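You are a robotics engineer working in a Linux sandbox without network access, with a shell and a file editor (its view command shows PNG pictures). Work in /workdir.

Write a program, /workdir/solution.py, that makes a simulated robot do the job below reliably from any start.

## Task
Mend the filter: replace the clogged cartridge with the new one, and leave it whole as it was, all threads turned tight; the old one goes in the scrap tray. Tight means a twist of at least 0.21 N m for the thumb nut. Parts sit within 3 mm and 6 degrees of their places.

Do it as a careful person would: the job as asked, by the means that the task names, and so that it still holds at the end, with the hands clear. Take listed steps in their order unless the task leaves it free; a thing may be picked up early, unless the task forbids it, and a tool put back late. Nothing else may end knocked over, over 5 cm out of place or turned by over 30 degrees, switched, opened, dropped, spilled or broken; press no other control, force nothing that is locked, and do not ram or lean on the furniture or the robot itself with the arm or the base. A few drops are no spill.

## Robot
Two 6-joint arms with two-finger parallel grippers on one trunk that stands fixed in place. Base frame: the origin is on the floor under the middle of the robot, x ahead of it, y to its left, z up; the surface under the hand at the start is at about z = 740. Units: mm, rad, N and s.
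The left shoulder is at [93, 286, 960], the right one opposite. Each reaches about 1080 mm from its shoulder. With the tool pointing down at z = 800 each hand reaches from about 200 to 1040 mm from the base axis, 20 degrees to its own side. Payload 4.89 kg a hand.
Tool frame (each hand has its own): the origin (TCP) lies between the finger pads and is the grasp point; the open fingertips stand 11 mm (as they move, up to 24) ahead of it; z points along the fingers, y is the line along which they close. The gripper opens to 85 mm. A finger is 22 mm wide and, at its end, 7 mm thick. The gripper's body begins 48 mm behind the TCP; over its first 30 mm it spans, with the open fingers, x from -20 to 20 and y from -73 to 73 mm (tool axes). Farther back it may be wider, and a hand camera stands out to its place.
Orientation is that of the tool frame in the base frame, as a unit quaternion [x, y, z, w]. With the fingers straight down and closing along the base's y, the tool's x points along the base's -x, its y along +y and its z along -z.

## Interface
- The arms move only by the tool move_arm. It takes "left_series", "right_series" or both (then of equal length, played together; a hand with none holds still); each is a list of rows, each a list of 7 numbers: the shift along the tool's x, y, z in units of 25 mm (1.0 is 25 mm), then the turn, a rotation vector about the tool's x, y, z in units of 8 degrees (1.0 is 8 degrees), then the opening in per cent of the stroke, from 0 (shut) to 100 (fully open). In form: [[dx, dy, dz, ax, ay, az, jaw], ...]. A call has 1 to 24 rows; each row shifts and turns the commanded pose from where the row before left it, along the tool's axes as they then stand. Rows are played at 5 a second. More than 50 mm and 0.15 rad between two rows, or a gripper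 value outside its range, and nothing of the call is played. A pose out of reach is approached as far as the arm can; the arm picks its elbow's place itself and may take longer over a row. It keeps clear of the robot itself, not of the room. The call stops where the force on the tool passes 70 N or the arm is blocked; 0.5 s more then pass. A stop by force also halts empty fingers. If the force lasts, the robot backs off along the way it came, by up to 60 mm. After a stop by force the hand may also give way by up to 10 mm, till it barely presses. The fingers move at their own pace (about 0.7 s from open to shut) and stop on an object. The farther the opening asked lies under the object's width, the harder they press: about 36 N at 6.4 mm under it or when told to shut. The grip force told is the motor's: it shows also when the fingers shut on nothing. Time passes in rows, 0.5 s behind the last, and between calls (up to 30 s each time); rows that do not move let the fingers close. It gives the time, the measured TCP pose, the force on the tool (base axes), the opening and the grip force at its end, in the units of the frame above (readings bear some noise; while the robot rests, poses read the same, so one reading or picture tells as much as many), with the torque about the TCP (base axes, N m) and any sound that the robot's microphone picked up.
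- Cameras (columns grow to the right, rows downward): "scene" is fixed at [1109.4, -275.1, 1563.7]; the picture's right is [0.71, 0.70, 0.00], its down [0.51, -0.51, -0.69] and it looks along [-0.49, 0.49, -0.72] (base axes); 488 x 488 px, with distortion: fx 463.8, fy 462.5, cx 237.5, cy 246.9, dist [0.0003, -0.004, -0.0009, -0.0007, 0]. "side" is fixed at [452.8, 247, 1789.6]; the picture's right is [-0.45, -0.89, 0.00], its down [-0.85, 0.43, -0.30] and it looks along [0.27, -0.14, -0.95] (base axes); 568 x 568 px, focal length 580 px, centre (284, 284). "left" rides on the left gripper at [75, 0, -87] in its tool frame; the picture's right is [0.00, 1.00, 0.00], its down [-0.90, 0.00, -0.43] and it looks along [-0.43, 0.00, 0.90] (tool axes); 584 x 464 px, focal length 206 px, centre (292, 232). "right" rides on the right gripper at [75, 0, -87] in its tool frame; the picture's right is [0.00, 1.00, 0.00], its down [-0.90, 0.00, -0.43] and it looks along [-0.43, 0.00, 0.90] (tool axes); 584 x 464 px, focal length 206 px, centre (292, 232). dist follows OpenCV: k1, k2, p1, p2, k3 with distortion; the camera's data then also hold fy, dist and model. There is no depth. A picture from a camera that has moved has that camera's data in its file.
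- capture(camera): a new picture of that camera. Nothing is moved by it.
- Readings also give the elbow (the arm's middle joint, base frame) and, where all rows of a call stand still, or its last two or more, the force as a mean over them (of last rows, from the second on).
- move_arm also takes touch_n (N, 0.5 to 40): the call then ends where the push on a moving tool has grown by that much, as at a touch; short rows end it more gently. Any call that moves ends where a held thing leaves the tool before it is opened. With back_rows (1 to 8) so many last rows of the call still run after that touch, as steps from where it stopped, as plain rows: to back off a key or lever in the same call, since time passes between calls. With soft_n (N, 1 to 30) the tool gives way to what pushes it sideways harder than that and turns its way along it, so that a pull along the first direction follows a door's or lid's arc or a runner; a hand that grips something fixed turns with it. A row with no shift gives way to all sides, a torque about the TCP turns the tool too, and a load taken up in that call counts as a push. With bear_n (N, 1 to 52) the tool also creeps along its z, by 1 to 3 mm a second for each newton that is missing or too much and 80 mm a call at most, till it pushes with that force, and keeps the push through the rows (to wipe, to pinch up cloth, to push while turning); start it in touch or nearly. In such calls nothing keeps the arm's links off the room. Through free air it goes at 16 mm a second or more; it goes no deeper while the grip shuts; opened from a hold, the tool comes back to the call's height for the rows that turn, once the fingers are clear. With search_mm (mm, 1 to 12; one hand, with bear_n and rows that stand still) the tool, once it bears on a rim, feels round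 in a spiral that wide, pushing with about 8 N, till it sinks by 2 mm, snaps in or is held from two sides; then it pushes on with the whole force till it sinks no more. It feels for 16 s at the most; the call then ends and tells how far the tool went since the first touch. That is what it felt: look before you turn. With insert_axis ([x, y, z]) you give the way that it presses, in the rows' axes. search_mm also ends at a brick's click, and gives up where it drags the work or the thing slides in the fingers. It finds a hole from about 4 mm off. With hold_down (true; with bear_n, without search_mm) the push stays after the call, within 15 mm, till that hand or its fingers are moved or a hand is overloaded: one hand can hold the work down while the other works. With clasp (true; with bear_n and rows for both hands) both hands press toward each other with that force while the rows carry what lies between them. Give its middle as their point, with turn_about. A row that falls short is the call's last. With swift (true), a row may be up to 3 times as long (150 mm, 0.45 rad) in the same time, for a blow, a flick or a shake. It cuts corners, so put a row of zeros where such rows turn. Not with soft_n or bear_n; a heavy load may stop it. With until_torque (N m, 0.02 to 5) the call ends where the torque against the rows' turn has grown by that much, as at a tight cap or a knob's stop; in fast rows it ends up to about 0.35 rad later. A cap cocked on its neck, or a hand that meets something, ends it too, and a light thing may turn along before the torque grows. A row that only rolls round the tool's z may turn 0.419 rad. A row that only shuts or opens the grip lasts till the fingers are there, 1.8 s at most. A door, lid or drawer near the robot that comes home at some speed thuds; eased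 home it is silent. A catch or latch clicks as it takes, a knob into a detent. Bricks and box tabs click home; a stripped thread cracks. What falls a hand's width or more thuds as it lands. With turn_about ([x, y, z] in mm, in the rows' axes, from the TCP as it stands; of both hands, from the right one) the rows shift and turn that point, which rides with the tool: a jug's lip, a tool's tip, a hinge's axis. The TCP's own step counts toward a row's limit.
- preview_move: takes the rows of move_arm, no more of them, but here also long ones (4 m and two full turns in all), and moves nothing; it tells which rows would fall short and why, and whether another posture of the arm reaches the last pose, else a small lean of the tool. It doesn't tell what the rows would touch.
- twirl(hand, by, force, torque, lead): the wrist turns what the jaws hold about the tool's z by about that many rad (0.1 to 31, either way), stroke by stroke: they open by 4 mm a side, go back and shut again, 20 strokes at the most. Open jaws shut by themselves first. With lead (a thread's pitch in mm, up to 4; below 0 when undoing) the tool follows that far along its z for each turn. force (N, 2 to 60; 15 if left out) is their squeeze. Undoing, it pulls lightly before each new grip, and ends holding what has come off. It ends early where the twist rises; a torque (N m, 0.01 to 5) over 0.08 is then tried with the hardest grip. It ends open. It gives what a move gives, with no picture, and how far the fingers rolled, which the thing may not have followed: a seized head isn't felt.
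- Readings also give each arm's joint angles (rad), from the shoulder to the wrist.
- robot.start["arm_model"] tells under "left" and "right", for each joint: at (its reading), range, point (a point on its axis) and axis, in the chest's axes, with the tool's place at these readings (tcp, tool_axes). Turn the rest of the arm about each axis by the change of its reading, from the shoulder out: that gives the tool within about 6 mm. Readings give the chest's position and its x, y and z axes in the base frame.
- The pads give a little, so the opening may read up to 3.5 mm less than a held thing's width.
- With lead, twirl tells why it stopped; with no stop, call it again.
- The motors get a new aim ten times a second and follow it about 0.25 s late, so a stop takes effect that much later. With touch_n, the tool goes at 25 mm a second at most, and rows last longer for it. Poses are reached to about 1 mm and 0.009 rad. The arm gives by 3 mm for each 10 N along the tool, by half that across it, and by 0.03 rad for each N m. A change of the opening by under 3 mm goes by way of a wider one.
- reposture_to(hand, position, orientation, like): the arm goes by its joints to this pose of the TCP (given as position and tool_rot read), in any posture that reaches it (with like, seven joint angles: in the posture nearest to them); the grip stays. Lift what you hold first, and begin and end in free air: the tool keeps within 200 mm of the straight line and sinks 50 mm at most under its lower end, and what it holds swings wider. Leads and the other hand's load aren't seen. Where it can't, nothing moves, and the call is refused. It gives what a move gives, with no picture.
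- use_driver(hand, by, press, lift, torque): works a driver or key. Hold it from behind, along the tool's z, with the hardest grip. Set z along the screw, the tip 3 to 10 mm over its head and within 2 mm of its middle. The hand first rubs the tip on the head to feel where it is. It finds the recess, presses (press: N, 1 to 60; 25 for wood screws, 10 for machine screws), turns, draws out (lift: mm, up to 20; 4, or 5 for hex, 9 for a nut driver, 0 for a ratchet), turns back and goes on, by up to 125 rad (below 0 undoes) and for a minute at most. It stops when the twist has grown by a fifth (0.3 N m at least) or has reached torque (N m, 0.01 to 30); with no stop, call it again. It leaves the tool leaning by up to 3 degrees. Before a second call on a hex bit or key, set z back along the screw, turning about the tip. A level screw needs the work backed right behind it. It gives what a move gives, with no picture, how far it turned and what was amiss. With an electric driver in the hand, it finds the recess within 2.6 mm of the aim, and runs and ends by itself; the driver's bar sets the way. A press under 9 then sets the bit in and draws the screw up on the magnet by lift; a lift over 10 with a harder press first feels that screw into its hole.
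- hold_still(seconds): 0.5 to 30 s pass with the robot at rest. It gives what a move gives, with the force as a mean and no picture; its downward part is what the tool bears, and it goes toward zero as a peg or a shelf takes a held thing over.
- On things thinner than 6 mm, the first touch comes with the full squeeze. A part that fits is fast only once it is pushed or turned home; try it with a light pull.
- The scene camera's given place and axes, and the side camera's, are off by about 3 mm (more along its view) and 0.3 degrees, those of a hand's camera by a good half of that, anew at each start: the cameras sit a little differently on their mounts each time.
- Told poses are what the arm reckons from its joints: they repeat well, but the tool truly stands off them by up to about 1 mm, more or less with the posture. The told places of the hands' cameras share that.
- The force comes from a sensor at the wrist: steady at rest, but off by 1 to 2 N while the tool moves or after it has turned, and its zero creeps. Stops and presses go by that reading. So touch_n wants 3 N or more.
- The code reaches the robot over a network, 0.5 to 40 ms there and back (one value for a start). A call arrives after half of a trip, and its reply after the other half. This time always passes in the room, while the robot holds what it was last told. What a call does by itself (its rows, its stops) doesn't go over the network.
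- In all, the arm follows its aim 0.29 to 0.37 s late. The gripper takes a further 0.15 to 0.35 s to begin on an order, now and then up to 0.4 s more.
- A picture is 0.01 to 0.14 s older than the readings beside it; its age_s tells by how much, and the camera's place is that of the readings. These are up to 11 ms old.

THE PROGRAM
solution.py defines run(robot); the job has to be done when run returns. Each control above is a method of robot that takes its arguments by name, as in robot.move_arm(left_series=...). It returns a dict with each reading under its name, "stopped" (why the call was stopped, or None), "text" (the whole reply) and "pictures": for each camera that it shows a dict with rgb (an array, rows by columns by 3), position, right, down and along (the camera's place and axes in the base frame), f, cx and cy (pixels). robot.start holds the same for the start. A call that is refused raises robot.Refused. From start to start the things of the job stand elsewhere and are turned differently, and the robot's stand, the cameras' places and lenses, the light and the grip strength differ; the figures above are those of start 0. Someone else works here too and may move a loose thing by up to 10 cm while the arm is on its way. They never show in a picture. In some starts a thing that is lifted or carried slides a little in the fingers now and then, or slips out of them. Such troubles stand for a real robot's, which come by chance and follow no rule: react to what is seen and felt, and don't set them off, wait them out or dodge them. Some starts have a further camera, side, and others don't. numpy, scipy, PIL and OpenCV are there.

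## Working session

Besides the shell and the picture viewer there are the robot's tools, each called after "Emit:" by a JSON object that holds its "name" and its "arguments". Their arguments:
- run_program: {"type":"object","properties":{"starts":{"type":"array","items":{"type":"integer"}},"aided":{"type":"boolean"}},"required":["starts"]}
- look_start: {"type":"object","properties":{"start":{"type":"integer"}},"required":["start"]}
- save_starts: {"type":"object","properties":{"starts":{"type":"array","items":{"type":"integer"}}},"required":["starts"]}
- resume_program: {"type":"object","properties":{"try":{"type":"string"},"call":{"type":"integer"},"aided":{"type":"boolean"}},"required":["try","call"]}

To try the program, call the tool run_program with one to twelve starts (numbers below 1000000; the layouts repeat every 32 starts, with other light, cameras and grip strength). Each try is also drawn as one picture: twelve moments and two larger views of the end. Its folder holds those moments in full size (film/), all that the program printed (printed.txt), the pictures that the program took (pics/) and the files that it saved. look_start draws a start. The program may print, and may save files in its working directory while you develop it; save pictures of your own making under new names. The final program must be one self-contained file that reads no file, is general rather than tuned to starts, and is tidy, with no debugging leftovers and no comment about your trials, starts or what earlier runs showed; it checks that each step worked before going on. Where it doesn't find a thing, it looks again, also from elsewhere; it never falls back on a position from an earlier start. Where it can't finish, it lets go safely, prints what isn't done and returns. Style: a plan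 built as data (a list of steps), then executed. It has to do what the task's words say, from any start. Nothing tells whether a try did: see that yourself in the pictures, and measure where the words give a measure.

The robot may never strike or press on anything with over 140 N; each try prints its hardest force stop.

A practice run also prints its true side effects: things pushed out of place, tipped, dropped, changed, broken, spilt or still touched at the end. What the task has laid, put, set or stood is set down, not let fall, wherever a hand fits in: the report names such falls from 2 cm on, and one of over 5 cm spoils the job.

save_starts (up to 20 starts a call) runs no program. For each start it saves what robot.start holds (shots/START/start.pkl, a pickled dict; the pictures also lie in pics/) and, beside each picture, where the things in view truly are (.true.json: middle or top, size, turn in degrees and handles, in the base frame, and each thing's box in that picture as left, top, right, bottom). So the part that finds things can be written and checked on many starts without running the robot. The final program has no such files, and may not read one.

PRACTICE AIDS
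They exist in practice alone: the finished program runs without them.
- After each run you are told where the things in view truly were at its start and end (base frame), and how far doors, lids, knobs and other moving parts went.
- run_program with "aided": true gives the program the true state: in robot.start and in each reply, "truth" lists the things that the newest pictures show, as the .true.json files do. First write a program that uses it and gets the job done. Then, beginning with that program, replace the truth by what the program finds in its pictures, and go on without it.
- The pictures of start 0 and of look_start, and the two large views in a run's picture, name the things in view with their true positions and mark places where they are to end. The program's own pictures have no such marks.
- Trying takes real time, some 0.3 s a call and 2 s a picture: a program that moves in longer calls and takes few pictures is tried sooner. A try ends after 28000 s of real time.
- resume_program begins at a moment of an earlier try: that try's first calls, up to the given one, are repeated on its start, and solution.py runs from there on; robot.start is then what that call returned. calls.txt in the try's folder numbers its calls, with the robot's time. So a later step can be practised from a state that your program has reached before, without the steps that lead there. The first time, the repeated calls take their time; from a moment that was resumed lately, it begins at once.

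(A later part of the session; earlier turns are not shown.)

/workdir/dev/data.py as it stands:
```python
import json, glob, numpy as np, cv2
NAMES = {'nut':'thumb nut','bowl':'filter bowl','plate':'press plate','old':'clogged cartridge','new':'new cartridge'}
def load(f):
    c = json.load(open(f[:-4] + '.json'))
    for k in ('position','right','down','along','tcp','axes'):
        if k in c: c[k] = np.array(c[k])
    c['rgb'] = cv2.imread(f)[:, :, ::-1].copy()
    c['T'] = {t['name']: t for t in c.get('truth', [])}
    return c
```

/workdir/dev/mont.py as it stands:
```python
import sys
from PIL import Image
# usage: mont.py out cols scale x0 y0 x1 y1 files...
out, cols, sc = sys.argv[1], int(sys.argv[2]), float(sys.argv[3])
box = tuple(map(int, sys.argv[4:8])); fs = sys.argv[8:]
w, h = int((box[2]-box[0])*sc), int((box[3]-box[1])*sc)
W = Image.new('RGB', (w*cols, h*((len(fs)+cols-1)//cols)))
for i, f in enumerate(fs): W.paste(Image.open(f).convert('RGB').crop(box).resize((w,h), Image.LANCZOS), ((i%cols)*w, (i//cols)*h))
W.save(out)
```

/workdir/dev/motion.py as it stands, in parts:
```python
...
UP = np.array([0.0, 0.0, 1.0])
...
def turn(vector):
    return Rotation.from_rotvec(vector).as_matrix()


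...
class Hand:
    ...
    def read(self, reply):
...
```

View /tmp/a.png

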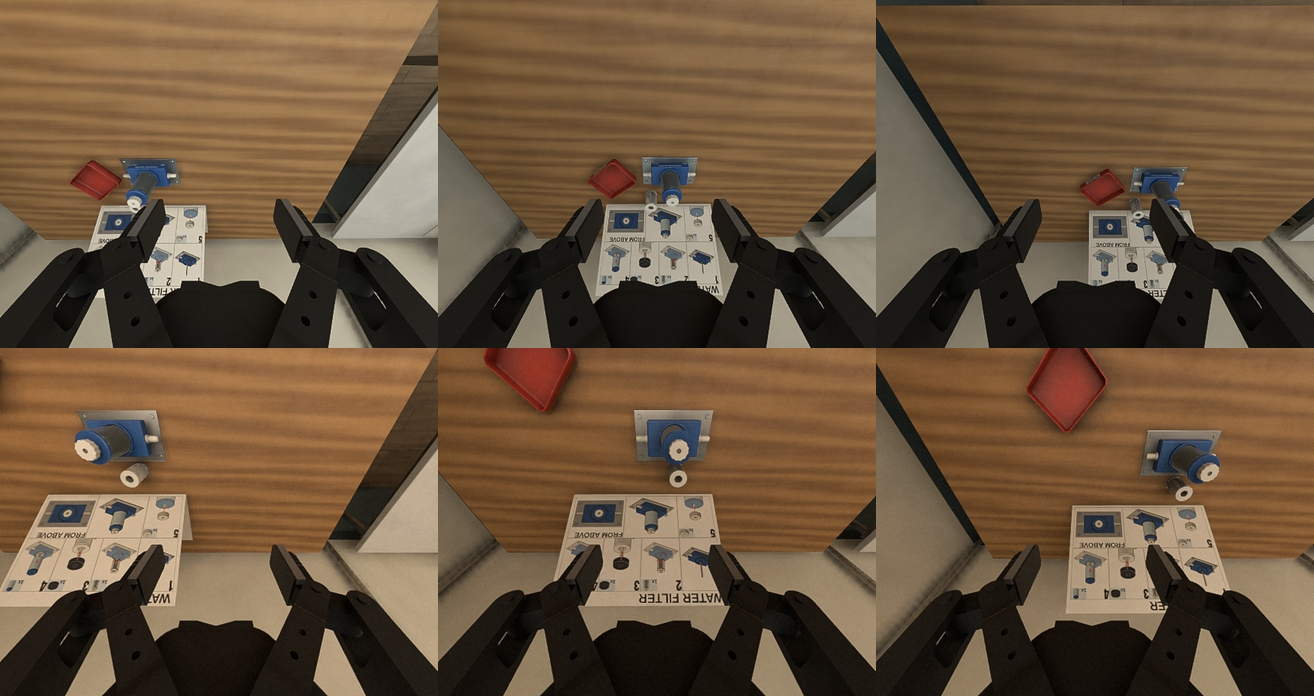

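```bash
cd /workdir; cat > dev/vision.py <<'EOF'


@dataclass(frozen=True)
class Kind:
    """A round part with a hole along its axis (mm)."""
    label: str
    colour: str
    radius: float
    hole: float
    height: float
    skirt: float     # height of the side wall that has the top's colour and radius
    seat: float      # its underside over the table when it is in the filter
    grip: float      # TCP over its top when it is held


KINDS = {
    "nut": Kind("thumb nut", "white", 16.0, 3.7, 18, 18, 127, 7),
    "bowl": Kind("filter bowl", "blue", 28.5, 4.8, 93, 7, 34, -10),
    "plate": Kind("press plate", "black", 18.5, 4.8, 12, 12, 104, 13.5),
    "old": Kind("clogged cartridge", "brown", 20.5, 8.5, 70, 70, 34, -4),
    "new": Kind("new cartridge", "white", 20.5, 8.5, 70, 70, 34, -4),
}
NUT_TOP = 145.0
TRAY_SIZE, TRAY_RIM, TRAY_FLOOR = (130.0, 110.0), 30.0, 4.0

# Templates: rings of (height over the table, inner radius, outer radius, colour, weight).
FILTER_RINGS = [(NUT_TOP, 5, 14, "white", 0.45), (NUT_TOP, 19, 27, "white", -0.4),
                (127, 19, 27, "blue", 0.3), (34, 30, 38, "blue", 0.25), (0, 110, 125, "white", -0.5)]


def rings_of(kind):
    top, colour = kind.height, kind.colour
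    rings = [(top, kind.hole + 1.5, kind.radius - 1, colour, 0.8), (top, kind.radius + 1.5, kind.radius + 7, colour, -0.7),
             (0, kind.radius + 8, kind.radius + 25, "wood", 0.2)]
    if colour == "white":
        rings.append((top, 0, kind.hole - 1, colour, -0.3))
    return rings


def ramp(value, zero, one):
    return np.clip((value - zero) / (one - zero), 0, 1)


def circle(count):
    angles = (np.arange(count) + 0.5) * math.tau / count
    return np.c_[np.cos(angles), np.sin(angles), np.zeros(count)]


def lookup(image, pixels):
    pixels = pixels.astype(np.float32)
    return cv2.remap(image, pixels[..., 0], pixels[..., 1], cv2.INTER_LINEAR)


class View:
    """A picture of the hand's camera, its colours told apart relative to the table's wood."""

    def __init__(self, picture, width, mount):
        self.told_position = np.array(picture["position"], float)
        self.told_axes = np.array([picture[k] for k in ("right", "down", "along")], float).T
        self.focal, self.centre = picture["f"], np.array([picture["cx"], picture["cy"]])
        self.remount(mount)
        self.rgb = cv2.GaussianBlur(picture["rgb"].astype(np.float32), (0, 0), 0.6)
        rows, columns = np.indices(self.rgb.shape[:2])
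        below, aside = rows - self.centre[1], np.abs(columns - self.centre[0])
        gap = (aside < 0.76 * width) & (below < 125)
        self.free = ((below < 13) | gap).astype(np.float32)
        self.colours = self.classify()

    def remount(self, mount):
        self.position = self.told_position + self.told_axes @ mount[:3]
        self.axes = self.told_axes @ turn(mount[3:])

    def classify(self):
        r, g, b = np.moveaxis(np.log(self.rgb + 4), 2, 0)
        cool, red = b - r, r - g
        woody = (self.free > 0) & (cool < -0.4) & (red > 0.1) & (red < 0.55)
        if not woody.any():
            woody = self.free > 0
        cool, red, light = (v - np.median(v[woody]) for v in (cool, red, g))
        blue = ramp(cool, 0.95, 1.2)
        grey = ramp(cool, 0.2, 0.4) * (1 - blue)
        warm = ramp(np.abs(cool), 0.32, 0.2) * ramp(np.abs(red), 0.26, 0.16)
        return {"blue": blue, "red": ramp(red, 0.25, 0.4), "white": grey * ramp(light, -0.1, 0.2),
                "black": grey * ramp(light, -0.15, -0.4), "wood": warm * ramp(light, -0.75, -0.5),
                "brown": warm * ramp(light, -0.15, -0.35)}

    def project(self, points):
        local = (points - self.position) @ self.axes
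        return self.centre + self.focal * local[..., :2] / np.maximum(local[..., 2:], 1.0)

    def hide(self, points):
        """Disregard the part of the picture that these points enclose."""
        hull = cv2.convexHull(np.round(self.project(points)).astype(np.int32))
        cv2.fillConvexPoly(self.free, hull, 0.0)

    def level(self, colour, grid, z):
        """How much of the colour, and how much at all, is seen on a level grid."""
        pixels = self.project(np.dstack([grid, np.full(grid.shape[:2], z)]))
        seen = lookup(self.free, pixels)
        return lookup(self.colours[colour].astype(np.float32), pixels) * seen, seen


def grid_round(centre, reach, cell):
    steps = np.arange(-round(reach / cell), round(reach / cell) + 1) * cell
    return np.stack(np.meshgrid(centre[0] + steps, centre[1] + steps, indexing="ij"), -1)


def ring_kernel(inner, outer, cell):
    distance = np.linalg.norm(grid_round((0, 0), outer + cell, cell), axis=-1)
    kernel = ramp(distance, outer + cell / 2, outer - cell / 2) * ramp(distance, inner - cell / 2 - 0.01, inner + cell / 2)
    return (kernel / kernel.sum()).astype(np.float32)


def match_rings(views, rings, table, centre, reach, cell=2.0, avoid=()):
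    """The place within reach of centre that fits the template best in all views, and its score."""
    grid = grid_round(centre, reach + max(ring[2] for ring in rings), cell)
    total, count = np.zeros(grid.shape[:2]), np.zeros(grid.shape[:2])
    for view in views:
        score, shown = 0, None
        for height, inner, outer, colour, weight in rings:
            kernel = ring_kernel(inner, outer, cell)
            part, seen = (cv2.filter2D(m, -1, kernel) for m in view.level(colour, grid, table + height))
            score = score + weight * part / np.maximum(seen, 0.3)
            shown = seen > 0.9 if shown is None else shown
        total += score * shown
        count += shown
    score = total / (count + 0.2 * (len(views) > 1) + 1e-6)
    score[np.linalg.norm(grid - centre[:2], axis=-1) > reach] = -1
    for x, y, radius in avoid:
        score[np.linalg.norm(grid - (x, y), axis=-1) < radius] = -1
    best = np.unravel_index(np.argmax(score), score.shape)
    return grid[best], float(score[best])


def match_tray(views, table, centre, reach, cell=3.0):
    """The tray's middle, and the share of its area that shows red."""
    grid = grid_round(centre, reach + 90, cell)
    evidence = 0
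    for view in views:
        red, seen = view.level("red", grid, table + 0.8 * TRAY_RIM)
        evidence = evidence + (1.5 * red - 0.5 * seen) / len(views)
    offsets, best = grid_round((0, 0), 87, cell), (-1.0, None)
    for angle in np.radians(np.arange(0, 180, 6)):
        along = np.abs(offsets @ turn([0, 0, angle])[:2, :2])
        kernel = ramp((along - np.array(TRAY_SIZE) / 2).max(axis=-1), cell / 2, -cell / 2).astype(np.float32)
        score = cv2.filter2D(evidence, -1, kernel / kernel.sum(), borderType=cv2.BORDER_CONSTANT)
        peak = np.unravel_index(np.argmax(score), score.shape)
        if score[peak] > best[0]:
            best = (float(score[peak]), grid[peak])
    return best[1], best[0]


def edge_normals(view, points, outward):
    pixels = view.project(points)
    along = view.project(points + np.cross(UP, outward) * 0.1) - pixels
    normals = np.c_[along[:, 1], -along[:, 0]] / np.linalg.norm(along, axis=1, keepdims=True)
    facing = np.sign(np.sum(normals * (view.project(points + outward * 0.1) - pixels), axis=1))
    return pixels, normals * facing[:, None]


def silhouette(view, kind, top, outward):
    rim = top + kind.radius * outward
    wall_shows = np.sum((view.position - rim) * outward, axis=1) > 0
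    return rim - np.outer(wall_shows, UP) * kind.skirt


def fit_top(view, kind, top):
    """Refine the middle of an upright part's top from its outline; also the share of it that fits."""
    top, outward, swell = np.array(top, float), circle(96), 0.0
    steps = np.arange(-3.75, 4, 0.5)
    for scale in (2.0, 2.0, 1.5, 1.0, 1.0, 1.0):
        points = silhouette(view, kind, top, outward)
        pixels, normals = edge_normals(view, points, outward)
        samples = pixels[:, None] + normals[:, None] * (swell + steps)[:, None]
        profile = lookup(view.rgb, samples)
        inside, outside = profile[:, :3].mean(axis=1), profile[:, -3:].mean(axis=1)
        step = inside - outside
        size = np.linalg.norm(step, axis=1) + 1e-6
        share = np.clip(np.einsum("nsc,nc->ns", profile[:, 3:-3] - outside[:, None], step) / size[:, None] ** 2, 0, 1)
        miss = 0.5 * share.sum(axis=1) - 2.5
        contrast = size / (np.linalg.norm(inside + outside, axis=1) / 2 + 10)
        usable = lookup(view.free, samples).min(axis=1) * ramp(contrast, 0.12, 0.3)
        weight = np.sqrt(usable / (1 + (miss / scale) ** 2))
        slopes = [np.sum((view.project(points + d) - pixels) * normals, axis=1) for d in np.eye(3)[:2]]
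        design = np.r_[np.c_[slopes[0], slopes[1], np.ones(len(miss))] * weight[:, None], 0.5 * np.eye(3)]
        change = np.linalg.lstsq(design, np.r_[miss * weight, 0, 0, -0.5 * swell], rcond=None)[0]
        top[:2] += change[:2]
        swell += change[2]
    good = float(np.mean(usable * (np.abs(miss) < 1.6)))
    return top, good if abs(swell) < 2.5 else 0.0


def fit_mount(views, sightings, top):
    """The camera's error on its mount and the landmark's place, from views round a landmark of known height."""
    def misses(guess):
        point = np.r_[guess[6:], top[2]]
        errors = []
        for view, pixel in zip(views, sightings):
            view.remount(guess[:6])
            errors.extend((view.project(point) - pixel) / 0.25)
        return np.r_[errors, guess[:3] / 2.0, guess[3:6] / 0.004]

    result = least_squares(misses, np.r_[np.zeros(6), top[:2]], loss="soft_l1", x_scale=[1] * 3 + [0.005] * 3 + [1] * 2)
    spread = 0.25 * float(np.median(np.abs(misses(result.x)[:-6])))
    return result.x[:6], np.r_[result.x[6:], top[2]], spread


def find_slide(view, kind, top, sideways):
    """How far a held part hangs below the given top, from the edges that the fingers don't hide."""
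    outward = circle(72)
    open_side = outward[np.abs(outward @ sideways) < 0.8]
    slides = np.arange(-8, 34, 0.25)
    scores = []
    for slide in slides:
        middle = top - slide * UP
        curves = [(silhouette(view, kind, middle, open_side), open_side, 1.0),
                  (middle + kind.radius * open_side, open_side, 1.0), (middle + kind.hole * outward, outward, 0.7)]
        score = 0.0
        for points, directions, weight in curves:
            pixels, normals = edge_normals(view, points, directions)
            inner, outer = np.moveaxis(lookup(view.rgb, pixels[:, None] + normals[:, None] * [[-1.2], [1.2]]), 1, 0)
            contrast = np.linalg.norm(inner - outer, axis=1) / (np.linalg.norm(inner + outer, axis=1) / 2 + 10)
            score += weight * np.mean(np.tanh(contrast / 0.35))
        scores.append(score)
    scores = ndimage.gaussian_filter1d(scores, 2)
    return float(slides[np.argmax(scores)]), float(scores.max())
EOF
cat > dev/test_v1.py <<'EOF'
import sys, time; sys.path.insert(0,'dev')
exec(open('dev/motion.py').read()+open('dev/vision.py').read())
from data import *
np.set_printoptions(precision=2,suppress=True,linewidth=200)
for d in sorted(glob.glob('runs/009_*')+glob.glob('runs/010_*')):
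    L=lambda pat:[load(f) for f in sorted(glob.glob(d+f'/v*_{pat}.png'))]
    S=L('survey'); T={}
    for c in S: T.update(c['T'])
    V=[View(c,c['width'],np.zeros(6)) for c in S]
    t=time.time(); p,s=match_rings(V,FILTER_RINGS,740,np.array([750,100.]),450,3.0); t=time.time()-t
    p2,s2=match_rings(V,FILTER_RINGS,740,np.array([750,100.]),450,3.0,avoid=[(*p,50)])
    q,sq=match_rings(V,rings_of(KINDS['new']),740,p,400,avoid=[(*p,55)]); q2,sq2=match_rings(V,rings_of(KINDS['new']),740,p,400,avoid=[(*p,55),(*q,40)])
    y,sy=match_tray(V,740,p,450)
    rod=np.array(T['thumb nut']['centre'][:2]+[885])
    print(d[5:],'filter',p-rod[:2],f'{s:.2f}/{s2:.2f} {t:.1f}s new',q-T['new cartridge']['centre'][:2],f'{sq:.2f}/{sq2:.2f} tray',y-T['scrap']['top'][:2],f'{sy:.2f}')
    C=L('cal'); V=[View(c,c['width'],np.zeros(6)) for c in C]; px=[]; gs=[]
    for v in V:
        p1,s=match_rings([v],FILTER_RINGS[:3],740,p,15,1.0); top,g=fit_top(v,KINDS['nut'],[*p1,885]); px.append(v.project(top)); gs.append(g)
    m,top,sp=fit_mount(V,px,np.r_[p,885])
    print('    mount',m[:3],np.degrees(m[3:]),'rod',top-rod,f'sp {sp:.2f} good',min(gs),'res',np.array([np.linalg.norm(v.project(top)-x) for v,x in zip(V,px)]))
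    np.save(d+'/mount.npy',m)
EOF
python3 dev/test_v1.py
```

```text
009_start1 filter [-4. -3.] 0.66/0.23 0.3s new [-4. -2.] 0.65/0.26 tray [ 0. -1.] 0.74
    mount [0.05 0.46 2.5 ] [-0.1   0.11 -0.36] rod [ 0.05 -0.76  0.  ] sp 0.13 good 0.9289169311523438 res [0.15 0.21 0.39 0.29 0.16 0.35 0.21]
009_start16 filter [-8.  0.] 0.53/0.26 0.3s new [ -1. 229.] 0.29/0.28 tray [-5.  8.] 0.81
    mount [-0.25 -1.43  2.36] [0.05 0.04 0.02] rod [-0.31  1.07  0.  ] sp 0.13 good 0.9253547787666321 res [0.56 0.2  0.21 0.26 0.27 0.13 0.48]
010_start13 filter [-4.  1.] 0.63/0.25 0.3s new [-6. -1.] 0.31/0.25 tray [-1.  0.] 0.99
    mount [-0.24 -0.69  0.94] [-0.28 -0.21  0.17] rod [-0.68  0.38  0.  ] sp 0.22 good 0.9295290112495422 res [0.31 0.77 0.41 0.32 0.39 0.12 0.33]
010_start15 filter [-11.  -2.] 0.50/0.31 0.3s new [-4. -2.] 0.62/0.27 tray [-1. -1.] 0.99
    mount [0.59 0.37 3.2 ] [ 0.   -0.1  -0.07] rod [-0.21  0.04  0.  ] sp 0.08 good 0.9446367621421814 res [0.14 0.17 0.05 0.16 0.14 0.2  0.12]
010_start16 filter [-8.  0.] 0.54/0.26 0.3s new [ -1. 229.] 0.29/0.28 tray [-5.  8.] 0.81
    mount [-0.06 -1.53  2.92] [ 0.04 -0.05 -0.05] rod [-0.42  1.11  0.  ] sp 0.17 good 0.9431142210960388 res [0.71 0.19 0.05 0.34 0.35 0.32 0.34]
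010_start2 filter [-6. -3.] 0.47/0.28 0.3s new [ 1. -6.] 0.47/0.22 tray [ 0. -4.] 0.98
    mount [ 1.96 -1.26  6.14] [ 0.11  0.08 -0.02] rod [0.11 0.39 0.  ] sp 0.05 good 0.7853077054023743 res [0.2  0.03 0.21 0.31 0.17 0.11 0.06]
010_start20 filter [-1.  0.] 0.69/0.19 0.3s new [-1. -2.] 0.69/0.20 tray [3. 1.] 0.47
    mount [ 1.74 -0.22 -1.07] [-0.04 -0.02 -0.09] rod [-0.19  0.64  0.  ] sp 0.07 good 0.8302430510520935 res [0.08 0.11 0.56 0.11 0.06 0.35 0.08]
010_start3 filter [-4. -3.] 0.62/0.27 0.3s new [-2. -2.] 0.76/0.24 tray [ 1. -4.] 0.98
    mount [ 0.63 -0.31  2.49] [ 0.02 -0.11  0.13] rod [-0.11 -0.35  0.  ] sp 0.07 good 0.9276102185249329 res [0.41 0.05 0.23 0.1  0.34 0.16 0.25]
010_start4 filter [-9. -5.] 0.46/0.29 0.3s new [-2. -4.] 0.61/0.24 tray [-3. -7.] 0.71
    mount [ 2.51 -0.57  4.4 ] [-0.06  0.2  -0.09] rod [-0.21  0.2   0.  ] sp 0.15 good 0.9368515610694885 res [0.23 0.39 0.29 0.26 0.23 0.16 0.07]
010_start9 filter [-7.  2.] 0.50/0.30 0.2s new [-1. -1.] 0.57/0.33 tray [ 0. -2.] 0.98
    mount [ 0.36 -1.89  4.23] [ 0.04 -0.13 -0.02] rod [-0.18 -0.25  0.  ] sp 0.04 good 0.9410945773124695 res [0.2  0.07 0.08 0.02 0.05 0.24 0.18]
```

```bash
cd /workdir; cat > dev/test_v2.py <<'EOF'
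import sys, time; sys.path.insert(0,'dev')
exec(open('dev/motion.py').read()+open('dev/vision.py').read())
from data import *
np.set_printoptions(precision=1,suppress=True,linewidth=220)
for d in sorted(glob.glob('runs/009_start1')+glob.glob('runs/010_*')):
    m=np.load(d+'/mount.npy'); out=[]
    for k in ('new','plate','bowl','nut'):
        fs=sorted(glob.glob(d+f'/v*find_{k}.png'))
        if not fs: continue
        f2=[f for f in sorted(glob.glob(d+f'/v*pre_{k}.png')) if f>fs[0]]
        if not f2: continue
        r=[]
        for f in (fs[0],f2[-1]):
            c=load(f); v=View(c,c['width'],m); K=KINDS[k]; t=np.array(c['T'][NAMES[k]]['centre'])
            p,s=match_rings([v],rings_of(K),740,t+[7,5,0],130,1.5); _,s2=match_rings([v],rings_of(K),740,t,130,1.5,avoid=[(*p,30)])
            top,g=fit_top(v,K,[*p,740+K.height]); r.append(f'{(top-t)[:2]}{s:.2f}/{s2:.2f} g{g:.2f}')
        out.append(k+' '+' '.join(r))
    print(d[5:]); print('   '+'\n   '.join(out))
EOF
python3 dev/test_v2.py
```

```text
009_start1
   new [ 0.5 -0.5]0.98/0.36 g1.00 [-0.3 -0.4]0.82/0.45 g0.91
   plate [ 0.8 -0.7]0.99/0.30 g0.94 [-0.6 -0.5]0.99/0.23 g1.00
   bowl [ 0.2 -0.3]0.90/0.22 g1.00 [-0.6 -0.3]0.92/0.26 g1.00
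   nut [ 0.2 -0.9]0.98/0.37 g1.00 [ 0.7 -0.2]0.92/0.25 g0.99
010_start13
   new [ 0.2 -0.1]0.99/0.29 g1.00 [-0.8  0.3]0.62/0.24 g0.77
   plate [0.4 0.9]0.99/0.44 g0.99 [-1.1  0.2]0.99/0.23 g1.00
   bowl [-0.6  1. ]0.91/0.23 g1.00 [-1.9  0.5]0.93/0.26 g1.00
   nut [-0.9  1. ]0.98/0.36 g1.00 [-1.   0.7]0.94/0.20 g1.00
010_start15
   new [-0.1 -0.5]0.73/0.30 g0.99 [-0.5 -0.4]0.75/0.48 g1.00
   plate [ 0.5 -0.1]0.99/0.37 g0.94 [-0.3 -0.1]0.99/0.24 g1.00
   bowl [ 0.3 -0.3]0.90/0.23 g1.00 [-1.  -0.4]0.92/0.25 g1.00
   nut [-0.3  0. ]0.98/0.36 g1.00 [-0.   0.5]0.93/0.24 g1.00
010_start16
   new [0.2 1. ]0.53/0.28 g0.85 [1.2 1.1]0.33/0.31 g0.65
   plate [0.2 0.5]1.00/0.39 g1.00 [-1.2  0.6]0.99/0.36 g1.00
   bowl [-0.1  0.2]0.91/0.40 g1.00 [-1.7  0.3]0.92/0.62 g1.00
   nut [-0.5  0.6]0.99/0.37 g1.00 [-0.8  1.1]0.93/0.23 g1.00
010_start2
   new [0.  0.1]0.98/0.34 g1.00 [-0.6  0.3]0.81/0.44 g0.95
   plate [ 0.8 -0.1]0.99/0.38 g0.93 [-0.5 -0.1]0.99/0.37 g1.00
   bowl [0.2 0.5]0.90/0.22 g1.00 [-0.8  0.6]0.92/0.26 g1.00
   nut [0.1 0.7]0.96/0.37 g1.00 [0.3 0.5]0.92/0.27 g1.00
010_start20
   
010_start3
   new [0.2 0.4]0.99/0.28 g1.00 [-0.6 -0. ]0.79/0.27 g0.85
   plate [ 1.4 -0.6]0.99/0.56 g0.98 [-0.4 -0.8]0.99/0.24 g1.00
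   bowl [-0.1 -1.2]0.91/0.23 g1.00 [-1.6 -0.6]0.92/0.25 g1.00
   nut [-0.4  0.2]0.98/0.37 g1.00 [-0.2  0.2]0.94/0.21 g1.00
010_start4
   new [-0.8  0.7]0.95/0.29 g1.00 [-0.2 -0.1]0.80/0.22 g0.79
   plate [-0.1 -0. ]0.99/0.46 g1.00 [-1.  -0.2]0.99/0.30 g1.00
   bowl [-0.2  0.7]0.90/0.44 g1.00 [-1.3  0.4]0.91/0.62 g1.00
   nut [-0.2  1. ]0.96/0.37 g1.00 [1.  0.6]0.94/0.25 g1.00
010_start9
   new [-0.3 -0.1]0.98/0.27 g1.00 [-0.8 -0.4]0.85/0.26 g0.85
   plate [0.2 0.2]1.00/0.39 g0.93 [-1.  -0.2]0.99/0.23 g1.00
   bowl [-0.3 -0.5]0.90/0.22 g1.00 [-1.7  0.1]0.92/0.25 g1.00
   nut [-0.2  0.4]0.98/0.36 g1.00 [0.7 0.6]0.94/0.25 g1.00
```

```bash
cd /workdir; cat > dev/test_v3.py <<'EOF'
import sys, time, dataclasses; sys.path.insert(0,'dev')
exec(open('dev/motion.py').read()+open('dev/vision.py').read())
from data import *
np.set_printoptions(precision=2,suppress=True,linewidth=220)
D=sorted(glob.glob('runs/009_start1')+glob.glob('runs/010_*'))
for sk in (18,15,12):
  KINDS['nut']=dataclasses.replace(KINDS['nut'],skirt=sk)
  R={k:[] for k in KINDS}; M=[]; SP=[]; E={k:[] for k in KINDS}; RD=[]
  for d in D:
    C=[load(f) for f in sorted(glob.glob(d+'/v*_cal.png'))]; p=np.array(C[0]['T']['thumb nut']['centre'][:2],float)
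    V=[View(c,c['width'],np.zeros(6)) for c in C]; px=[]
    for v in V:
        p1,s=match_rings([v],FILTER_RINGS[:3],740,p,15,1.0); top,g=fit_top(v,KINDS['nut'],[*p1,885]); px.append(v.project(top))
    m,top,sp=fit_mount(V,px,np.r_[p,885]); M.append(m[:3]); SP.append(sp); RD.append(top[:2]-p); np.save(d+f'/mount{sk}.npy',m)
    for k in ('new','plate','bowl','nut'):
        fs=sorted(glob.glob(d+f'/v*find_{k}.png'))
        if not fs: continue
        f2=[f for f in sorted(glob.glob(d+f'/v*pre_{k}.png')) if f>fs[0]]
        if not f2: continue
        r=[]
        for f in (fs[0],f2[-1]):
            c=load(f); v=View(c,c['width'],m); K=KINDS[k]; t=np.array(c['T'][NAMES[k]]['centre'])
            p,s=match_rings([v],rings_of(K),740,t+[7,5,0],30,1.5)
            top,g=fit_top(v,K,[*p,740+K.height]); r.append(top[:2])
        R[k].append(r[1]-r[0]); E[k].append(r[0]-t[:2]-RD[-1])
  print('skirt',sk,'mount',np.mean(M,0),np.std(M,0),'sp',np.mean(SP).round(3),'rod',np.mean(RD,0),np.std(RD,0))
  for k in R:
    if R[k]: print('   ',k,'oblique-topdown',np.mean(R[k],0),np.std(R[k],0),' topdown-truth-roderr',np.mean(E[k],0),np.std(E[k],0))
EOF
python3 dev/test_v3.py; cd runs/010_start13; python3 ../../dev/mont.py /tmp/a.png 4 3.5 247 190 337 290 v09_cal.png v*pre_nut.png $(ls v*pre_plate.png | tail -1) v*pre_new.png
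```

```text
skirt 18 mount [ 0.84 -0.63  2.86] [0.93 0.76 1.96] sp 0.109 rod [-0.2   0.15] [0.22 0.53]
    nut oblique-topdown [0.36 0.11] [0.44 0.38]  topdown-truth-roderr [-0.08  0.29] [0.13 0.44]
    bowl oblique-topdown [-1.26  0.06] [0.26 0.36]  topdown-truth-roderr [ 0.14 -0.07] [0.19 0.55]
    plate oblique-topdown [-0.05 10.49] [ 3.3  28.17]  topdown-truth-roderr [ -0.51 -10.72] [ 3.34 28.27]
    new oblique-topdown [-2.19  6.3 ] [ 4.63 16.58]  topdown-truth-roderr [ 2.07 -6.35] [ 4.67 16.7 ]
skirt 15 mount [ 0.86 -0.3   2.06] [0.93 0.77 1.94] sp 0.115 rod [-0.21  0.17] [0.23 0.53]
    nut oblique-topdown [0.24 0.13] [0.48 0.37]  topdown-truth-roderr [-0.05  0.26] [0.12 0.44]
    bowl oblique-topdown [-0.77  0.07] [0.29 0.36]  topdown-truth-roderr [ 0.12 -0.09] [0.17 0.56]
    plate oblique-topdown [ 0.36 10.51] [ 3.31 28.16]  topdown-truth-roderr [ -0.49 -10.75] [ 3.34 28.26]
    new oblique-topdown [-1.78  6.31] [ 4.58 16.57]  topdown-truth-roderr [ 2.09 -6.38] [ 4.65 16.69]
skirt 12 mount [0.88 0.04 1.28] [0.93 0.78 1.93] sp 0.123 rod [-0.22  0.18] [0.24 0.54]
    nut oblique-topdown [0.16 0.14] [0.58 0.38]  topdown-truth-roderr [-0.03  0.23] [0.11 0.45]
    bowl oblique-topdown [-0.28  0.08] [0.33 0.36]  topdown-truth-roderr [ 0.11 -0.11] [0.16 0.56]
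    plate oblique-topdown [ 0.77 10.53] [ 3.33 28.14]  topdown-truth-roderr [ -0.47 -10.78] [ 3.33 28.25]
    new oblique-topdown [-1.38  6.32] [ 4.52 16.55]  topdown-truth-roderr [ 2.12 -6.41] [ 4.64 16.68]
```

View /tmp/a.png

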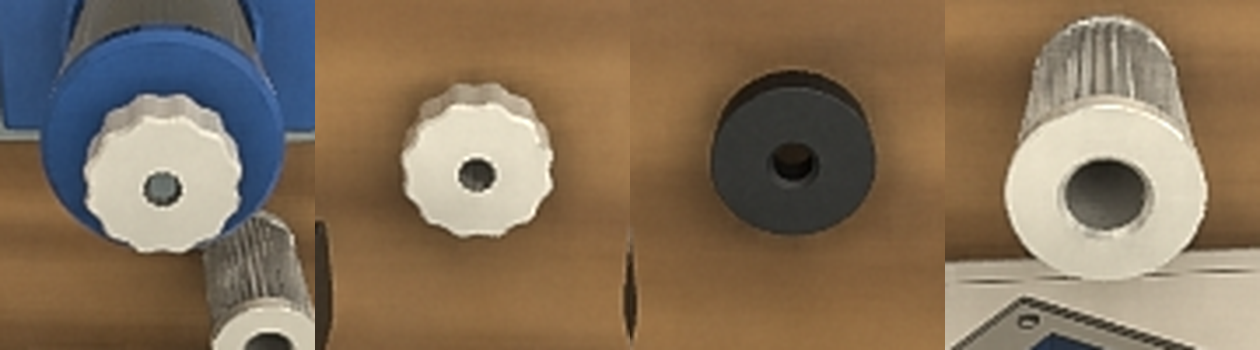

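```bash
cd /workdir; sed -i 's/"white", 16.0, 3.7, 18, 18, 127, 7/"white", 16.0, 3.7, 18, 12, 127, 7/' dev/vision.py; sed -i 's/for sk in (18,15,12)/for sk in (12,10)/; s/np.mean(R\[k\],0),np.std(R\[k\],0)/np.median(R[k],0)/; s/np.mean(E\[k\],0),np.std(E\[k\],0)/np.median(E[k],0)/' dev/test_v3.py; python3 dev/test_v3.py; cat > dev/test_v4.py <<'EOF'
import sys, time; sys.path.insert(0,'dev')
exec(open('dev/motion.py').read()+open('dev/vision.py').read())
from data import *
np.set_printoptions(precision=1,suppress=True,linewidth=220)
R={k:[] for k in KINDS}
for d in sorted(glob.glob('runs/009_*')+glob.glob('runs/010_*')):
    m=np.load(d+('/mount12.npy' if d!='runs/009_start16' else '/mount.npy'))
    for f in sorted(glob.glob(d+'/v*.png')):
        tag=f[:-4].split('/')[-1].split('_')
        if tag[1] not in ('held','lifted','over','down'): continue
        k=tag[2]; c=load(f); v=View(c,c['width'],m); K=KINDS[k]; t=np.array(c['T'][NAMES[k]]['centre'])+[0,0,K.height/2]
        t0=time.time(); s,q=find_slide(v,K,np.r_[c['tcp'][:2] if tag[1]!='x' else t[:2],t[2]+8],c['axes'][:,1]); t0=time.time()-t0
        R[k].append((s-8,q,tag[1],f))
for k in R:
    for tg in ('held','lifted','over','down'):
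        e=np.array([r[0] for r in R[k] if r[2]==tg]); print(k,tg,'med',np.median(e),'sd',e.std().round(1),'range',e.min(),e.max(),'q',min(r[1] for r in R[k] if r[2]==tg).__round__(2))
print(t0)
EOF
python3 dev/test_v4.py
```

```text
skirt 12 mount [0.88 0.04 1.28] [0.93 0.78 1.93] sp 0.123 rod [-0.22  0.18] [0.24 0.54]
    nut oblique-topdown [0.05 0.05]  topdown-truth-roderr [-0.    0.38]
    bowl oblique-topdown [-0.28  0.05]  topdown-truth-roderr [ 0.1  -0.11]
    plate oblique-topdown [-0.47 -0.04]  topdown-truth-roderr [ 0.69 -0.24]
    new oblique-topdown [0.13 0.18]  topdown-truth-roderr [ 0.38 -0.23]
skirt 10 mount [0.89 0.27 0.75] [0.92 0.78 1.92] sp 0.13 rod [-0.22  0.19] [0.24 0.55]
    nut oblique-topdown [0.09 0.1 ]  topdown-truth-roderr [0.   0.36]
    bowl oblique-topdown [0.06 0.04]  topdown-truth-roderr [ 0.09 -0.11]
    plate oblique-topdown [-0.17 -0.03]  topdown-truth-roderr [ 0.7  -0.24]
    new oblique-topdown [0.41 0.2 ]  topdown-truth-roderr [ 0.38 -0.26]
nut held med -0.25 sd 1.0 range -1.25 2.0 q 1.47
nut lifted med -0.5 sd 0.8 range -2.0 1.25 q 1.39
nut over med 0.25 sd 0.8 range -1.5 2.0 q 1.35
nut down med -0.25 sd 0.8 range -1.75 1.25 q 1.4
bowl held med 1.5 sd 0.9 range 0.0 2.75 q 1.26
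bowl lifted med 1.0 sd 0.9 range -0.5 2.25 q 1.61
bowl over med 1.0 sd 0.8 range -0.5 2.5 q 1.6
bowl down med 1.25 sd 1.0 range -0.5 3.25 q 1.23
plate held med 0.375 sd 1.1 range -2.75 2.25 q 1.73
plate lifted med 0.625 sd 1.1 range -2.5 2.5 q 1.91
plate over med 0.375 sd 1.0 range -2.0 2.25 q 1.9
plate down med 0.25 sd 1.0 range -2.0 2.25 q 1.88
old held med -0.375 sd 0.9 range -1.5 0.75 q 1.59
old lifted med -0.125 sd 0.9 range -1.25 1.25 q 1.36
old over med -0.5 sd 0.9 range -2.25 0.75 q 1.47
old down med -0.75 sd 0.7 range -1.5 0.75 q 1.62
new held med -0.75 sd 0.8 range -1.5 1.25 q 1.32
new lifted med -0.5 sd 0.6 range -1.25 0.5 q 1.45
new over med -0.375 sd 0.7 range -1.75 1.0 q 1.35
new down med -0.75 sd 0.5 range -1.0 0.5 q 1.48
0.057387590408325195
```

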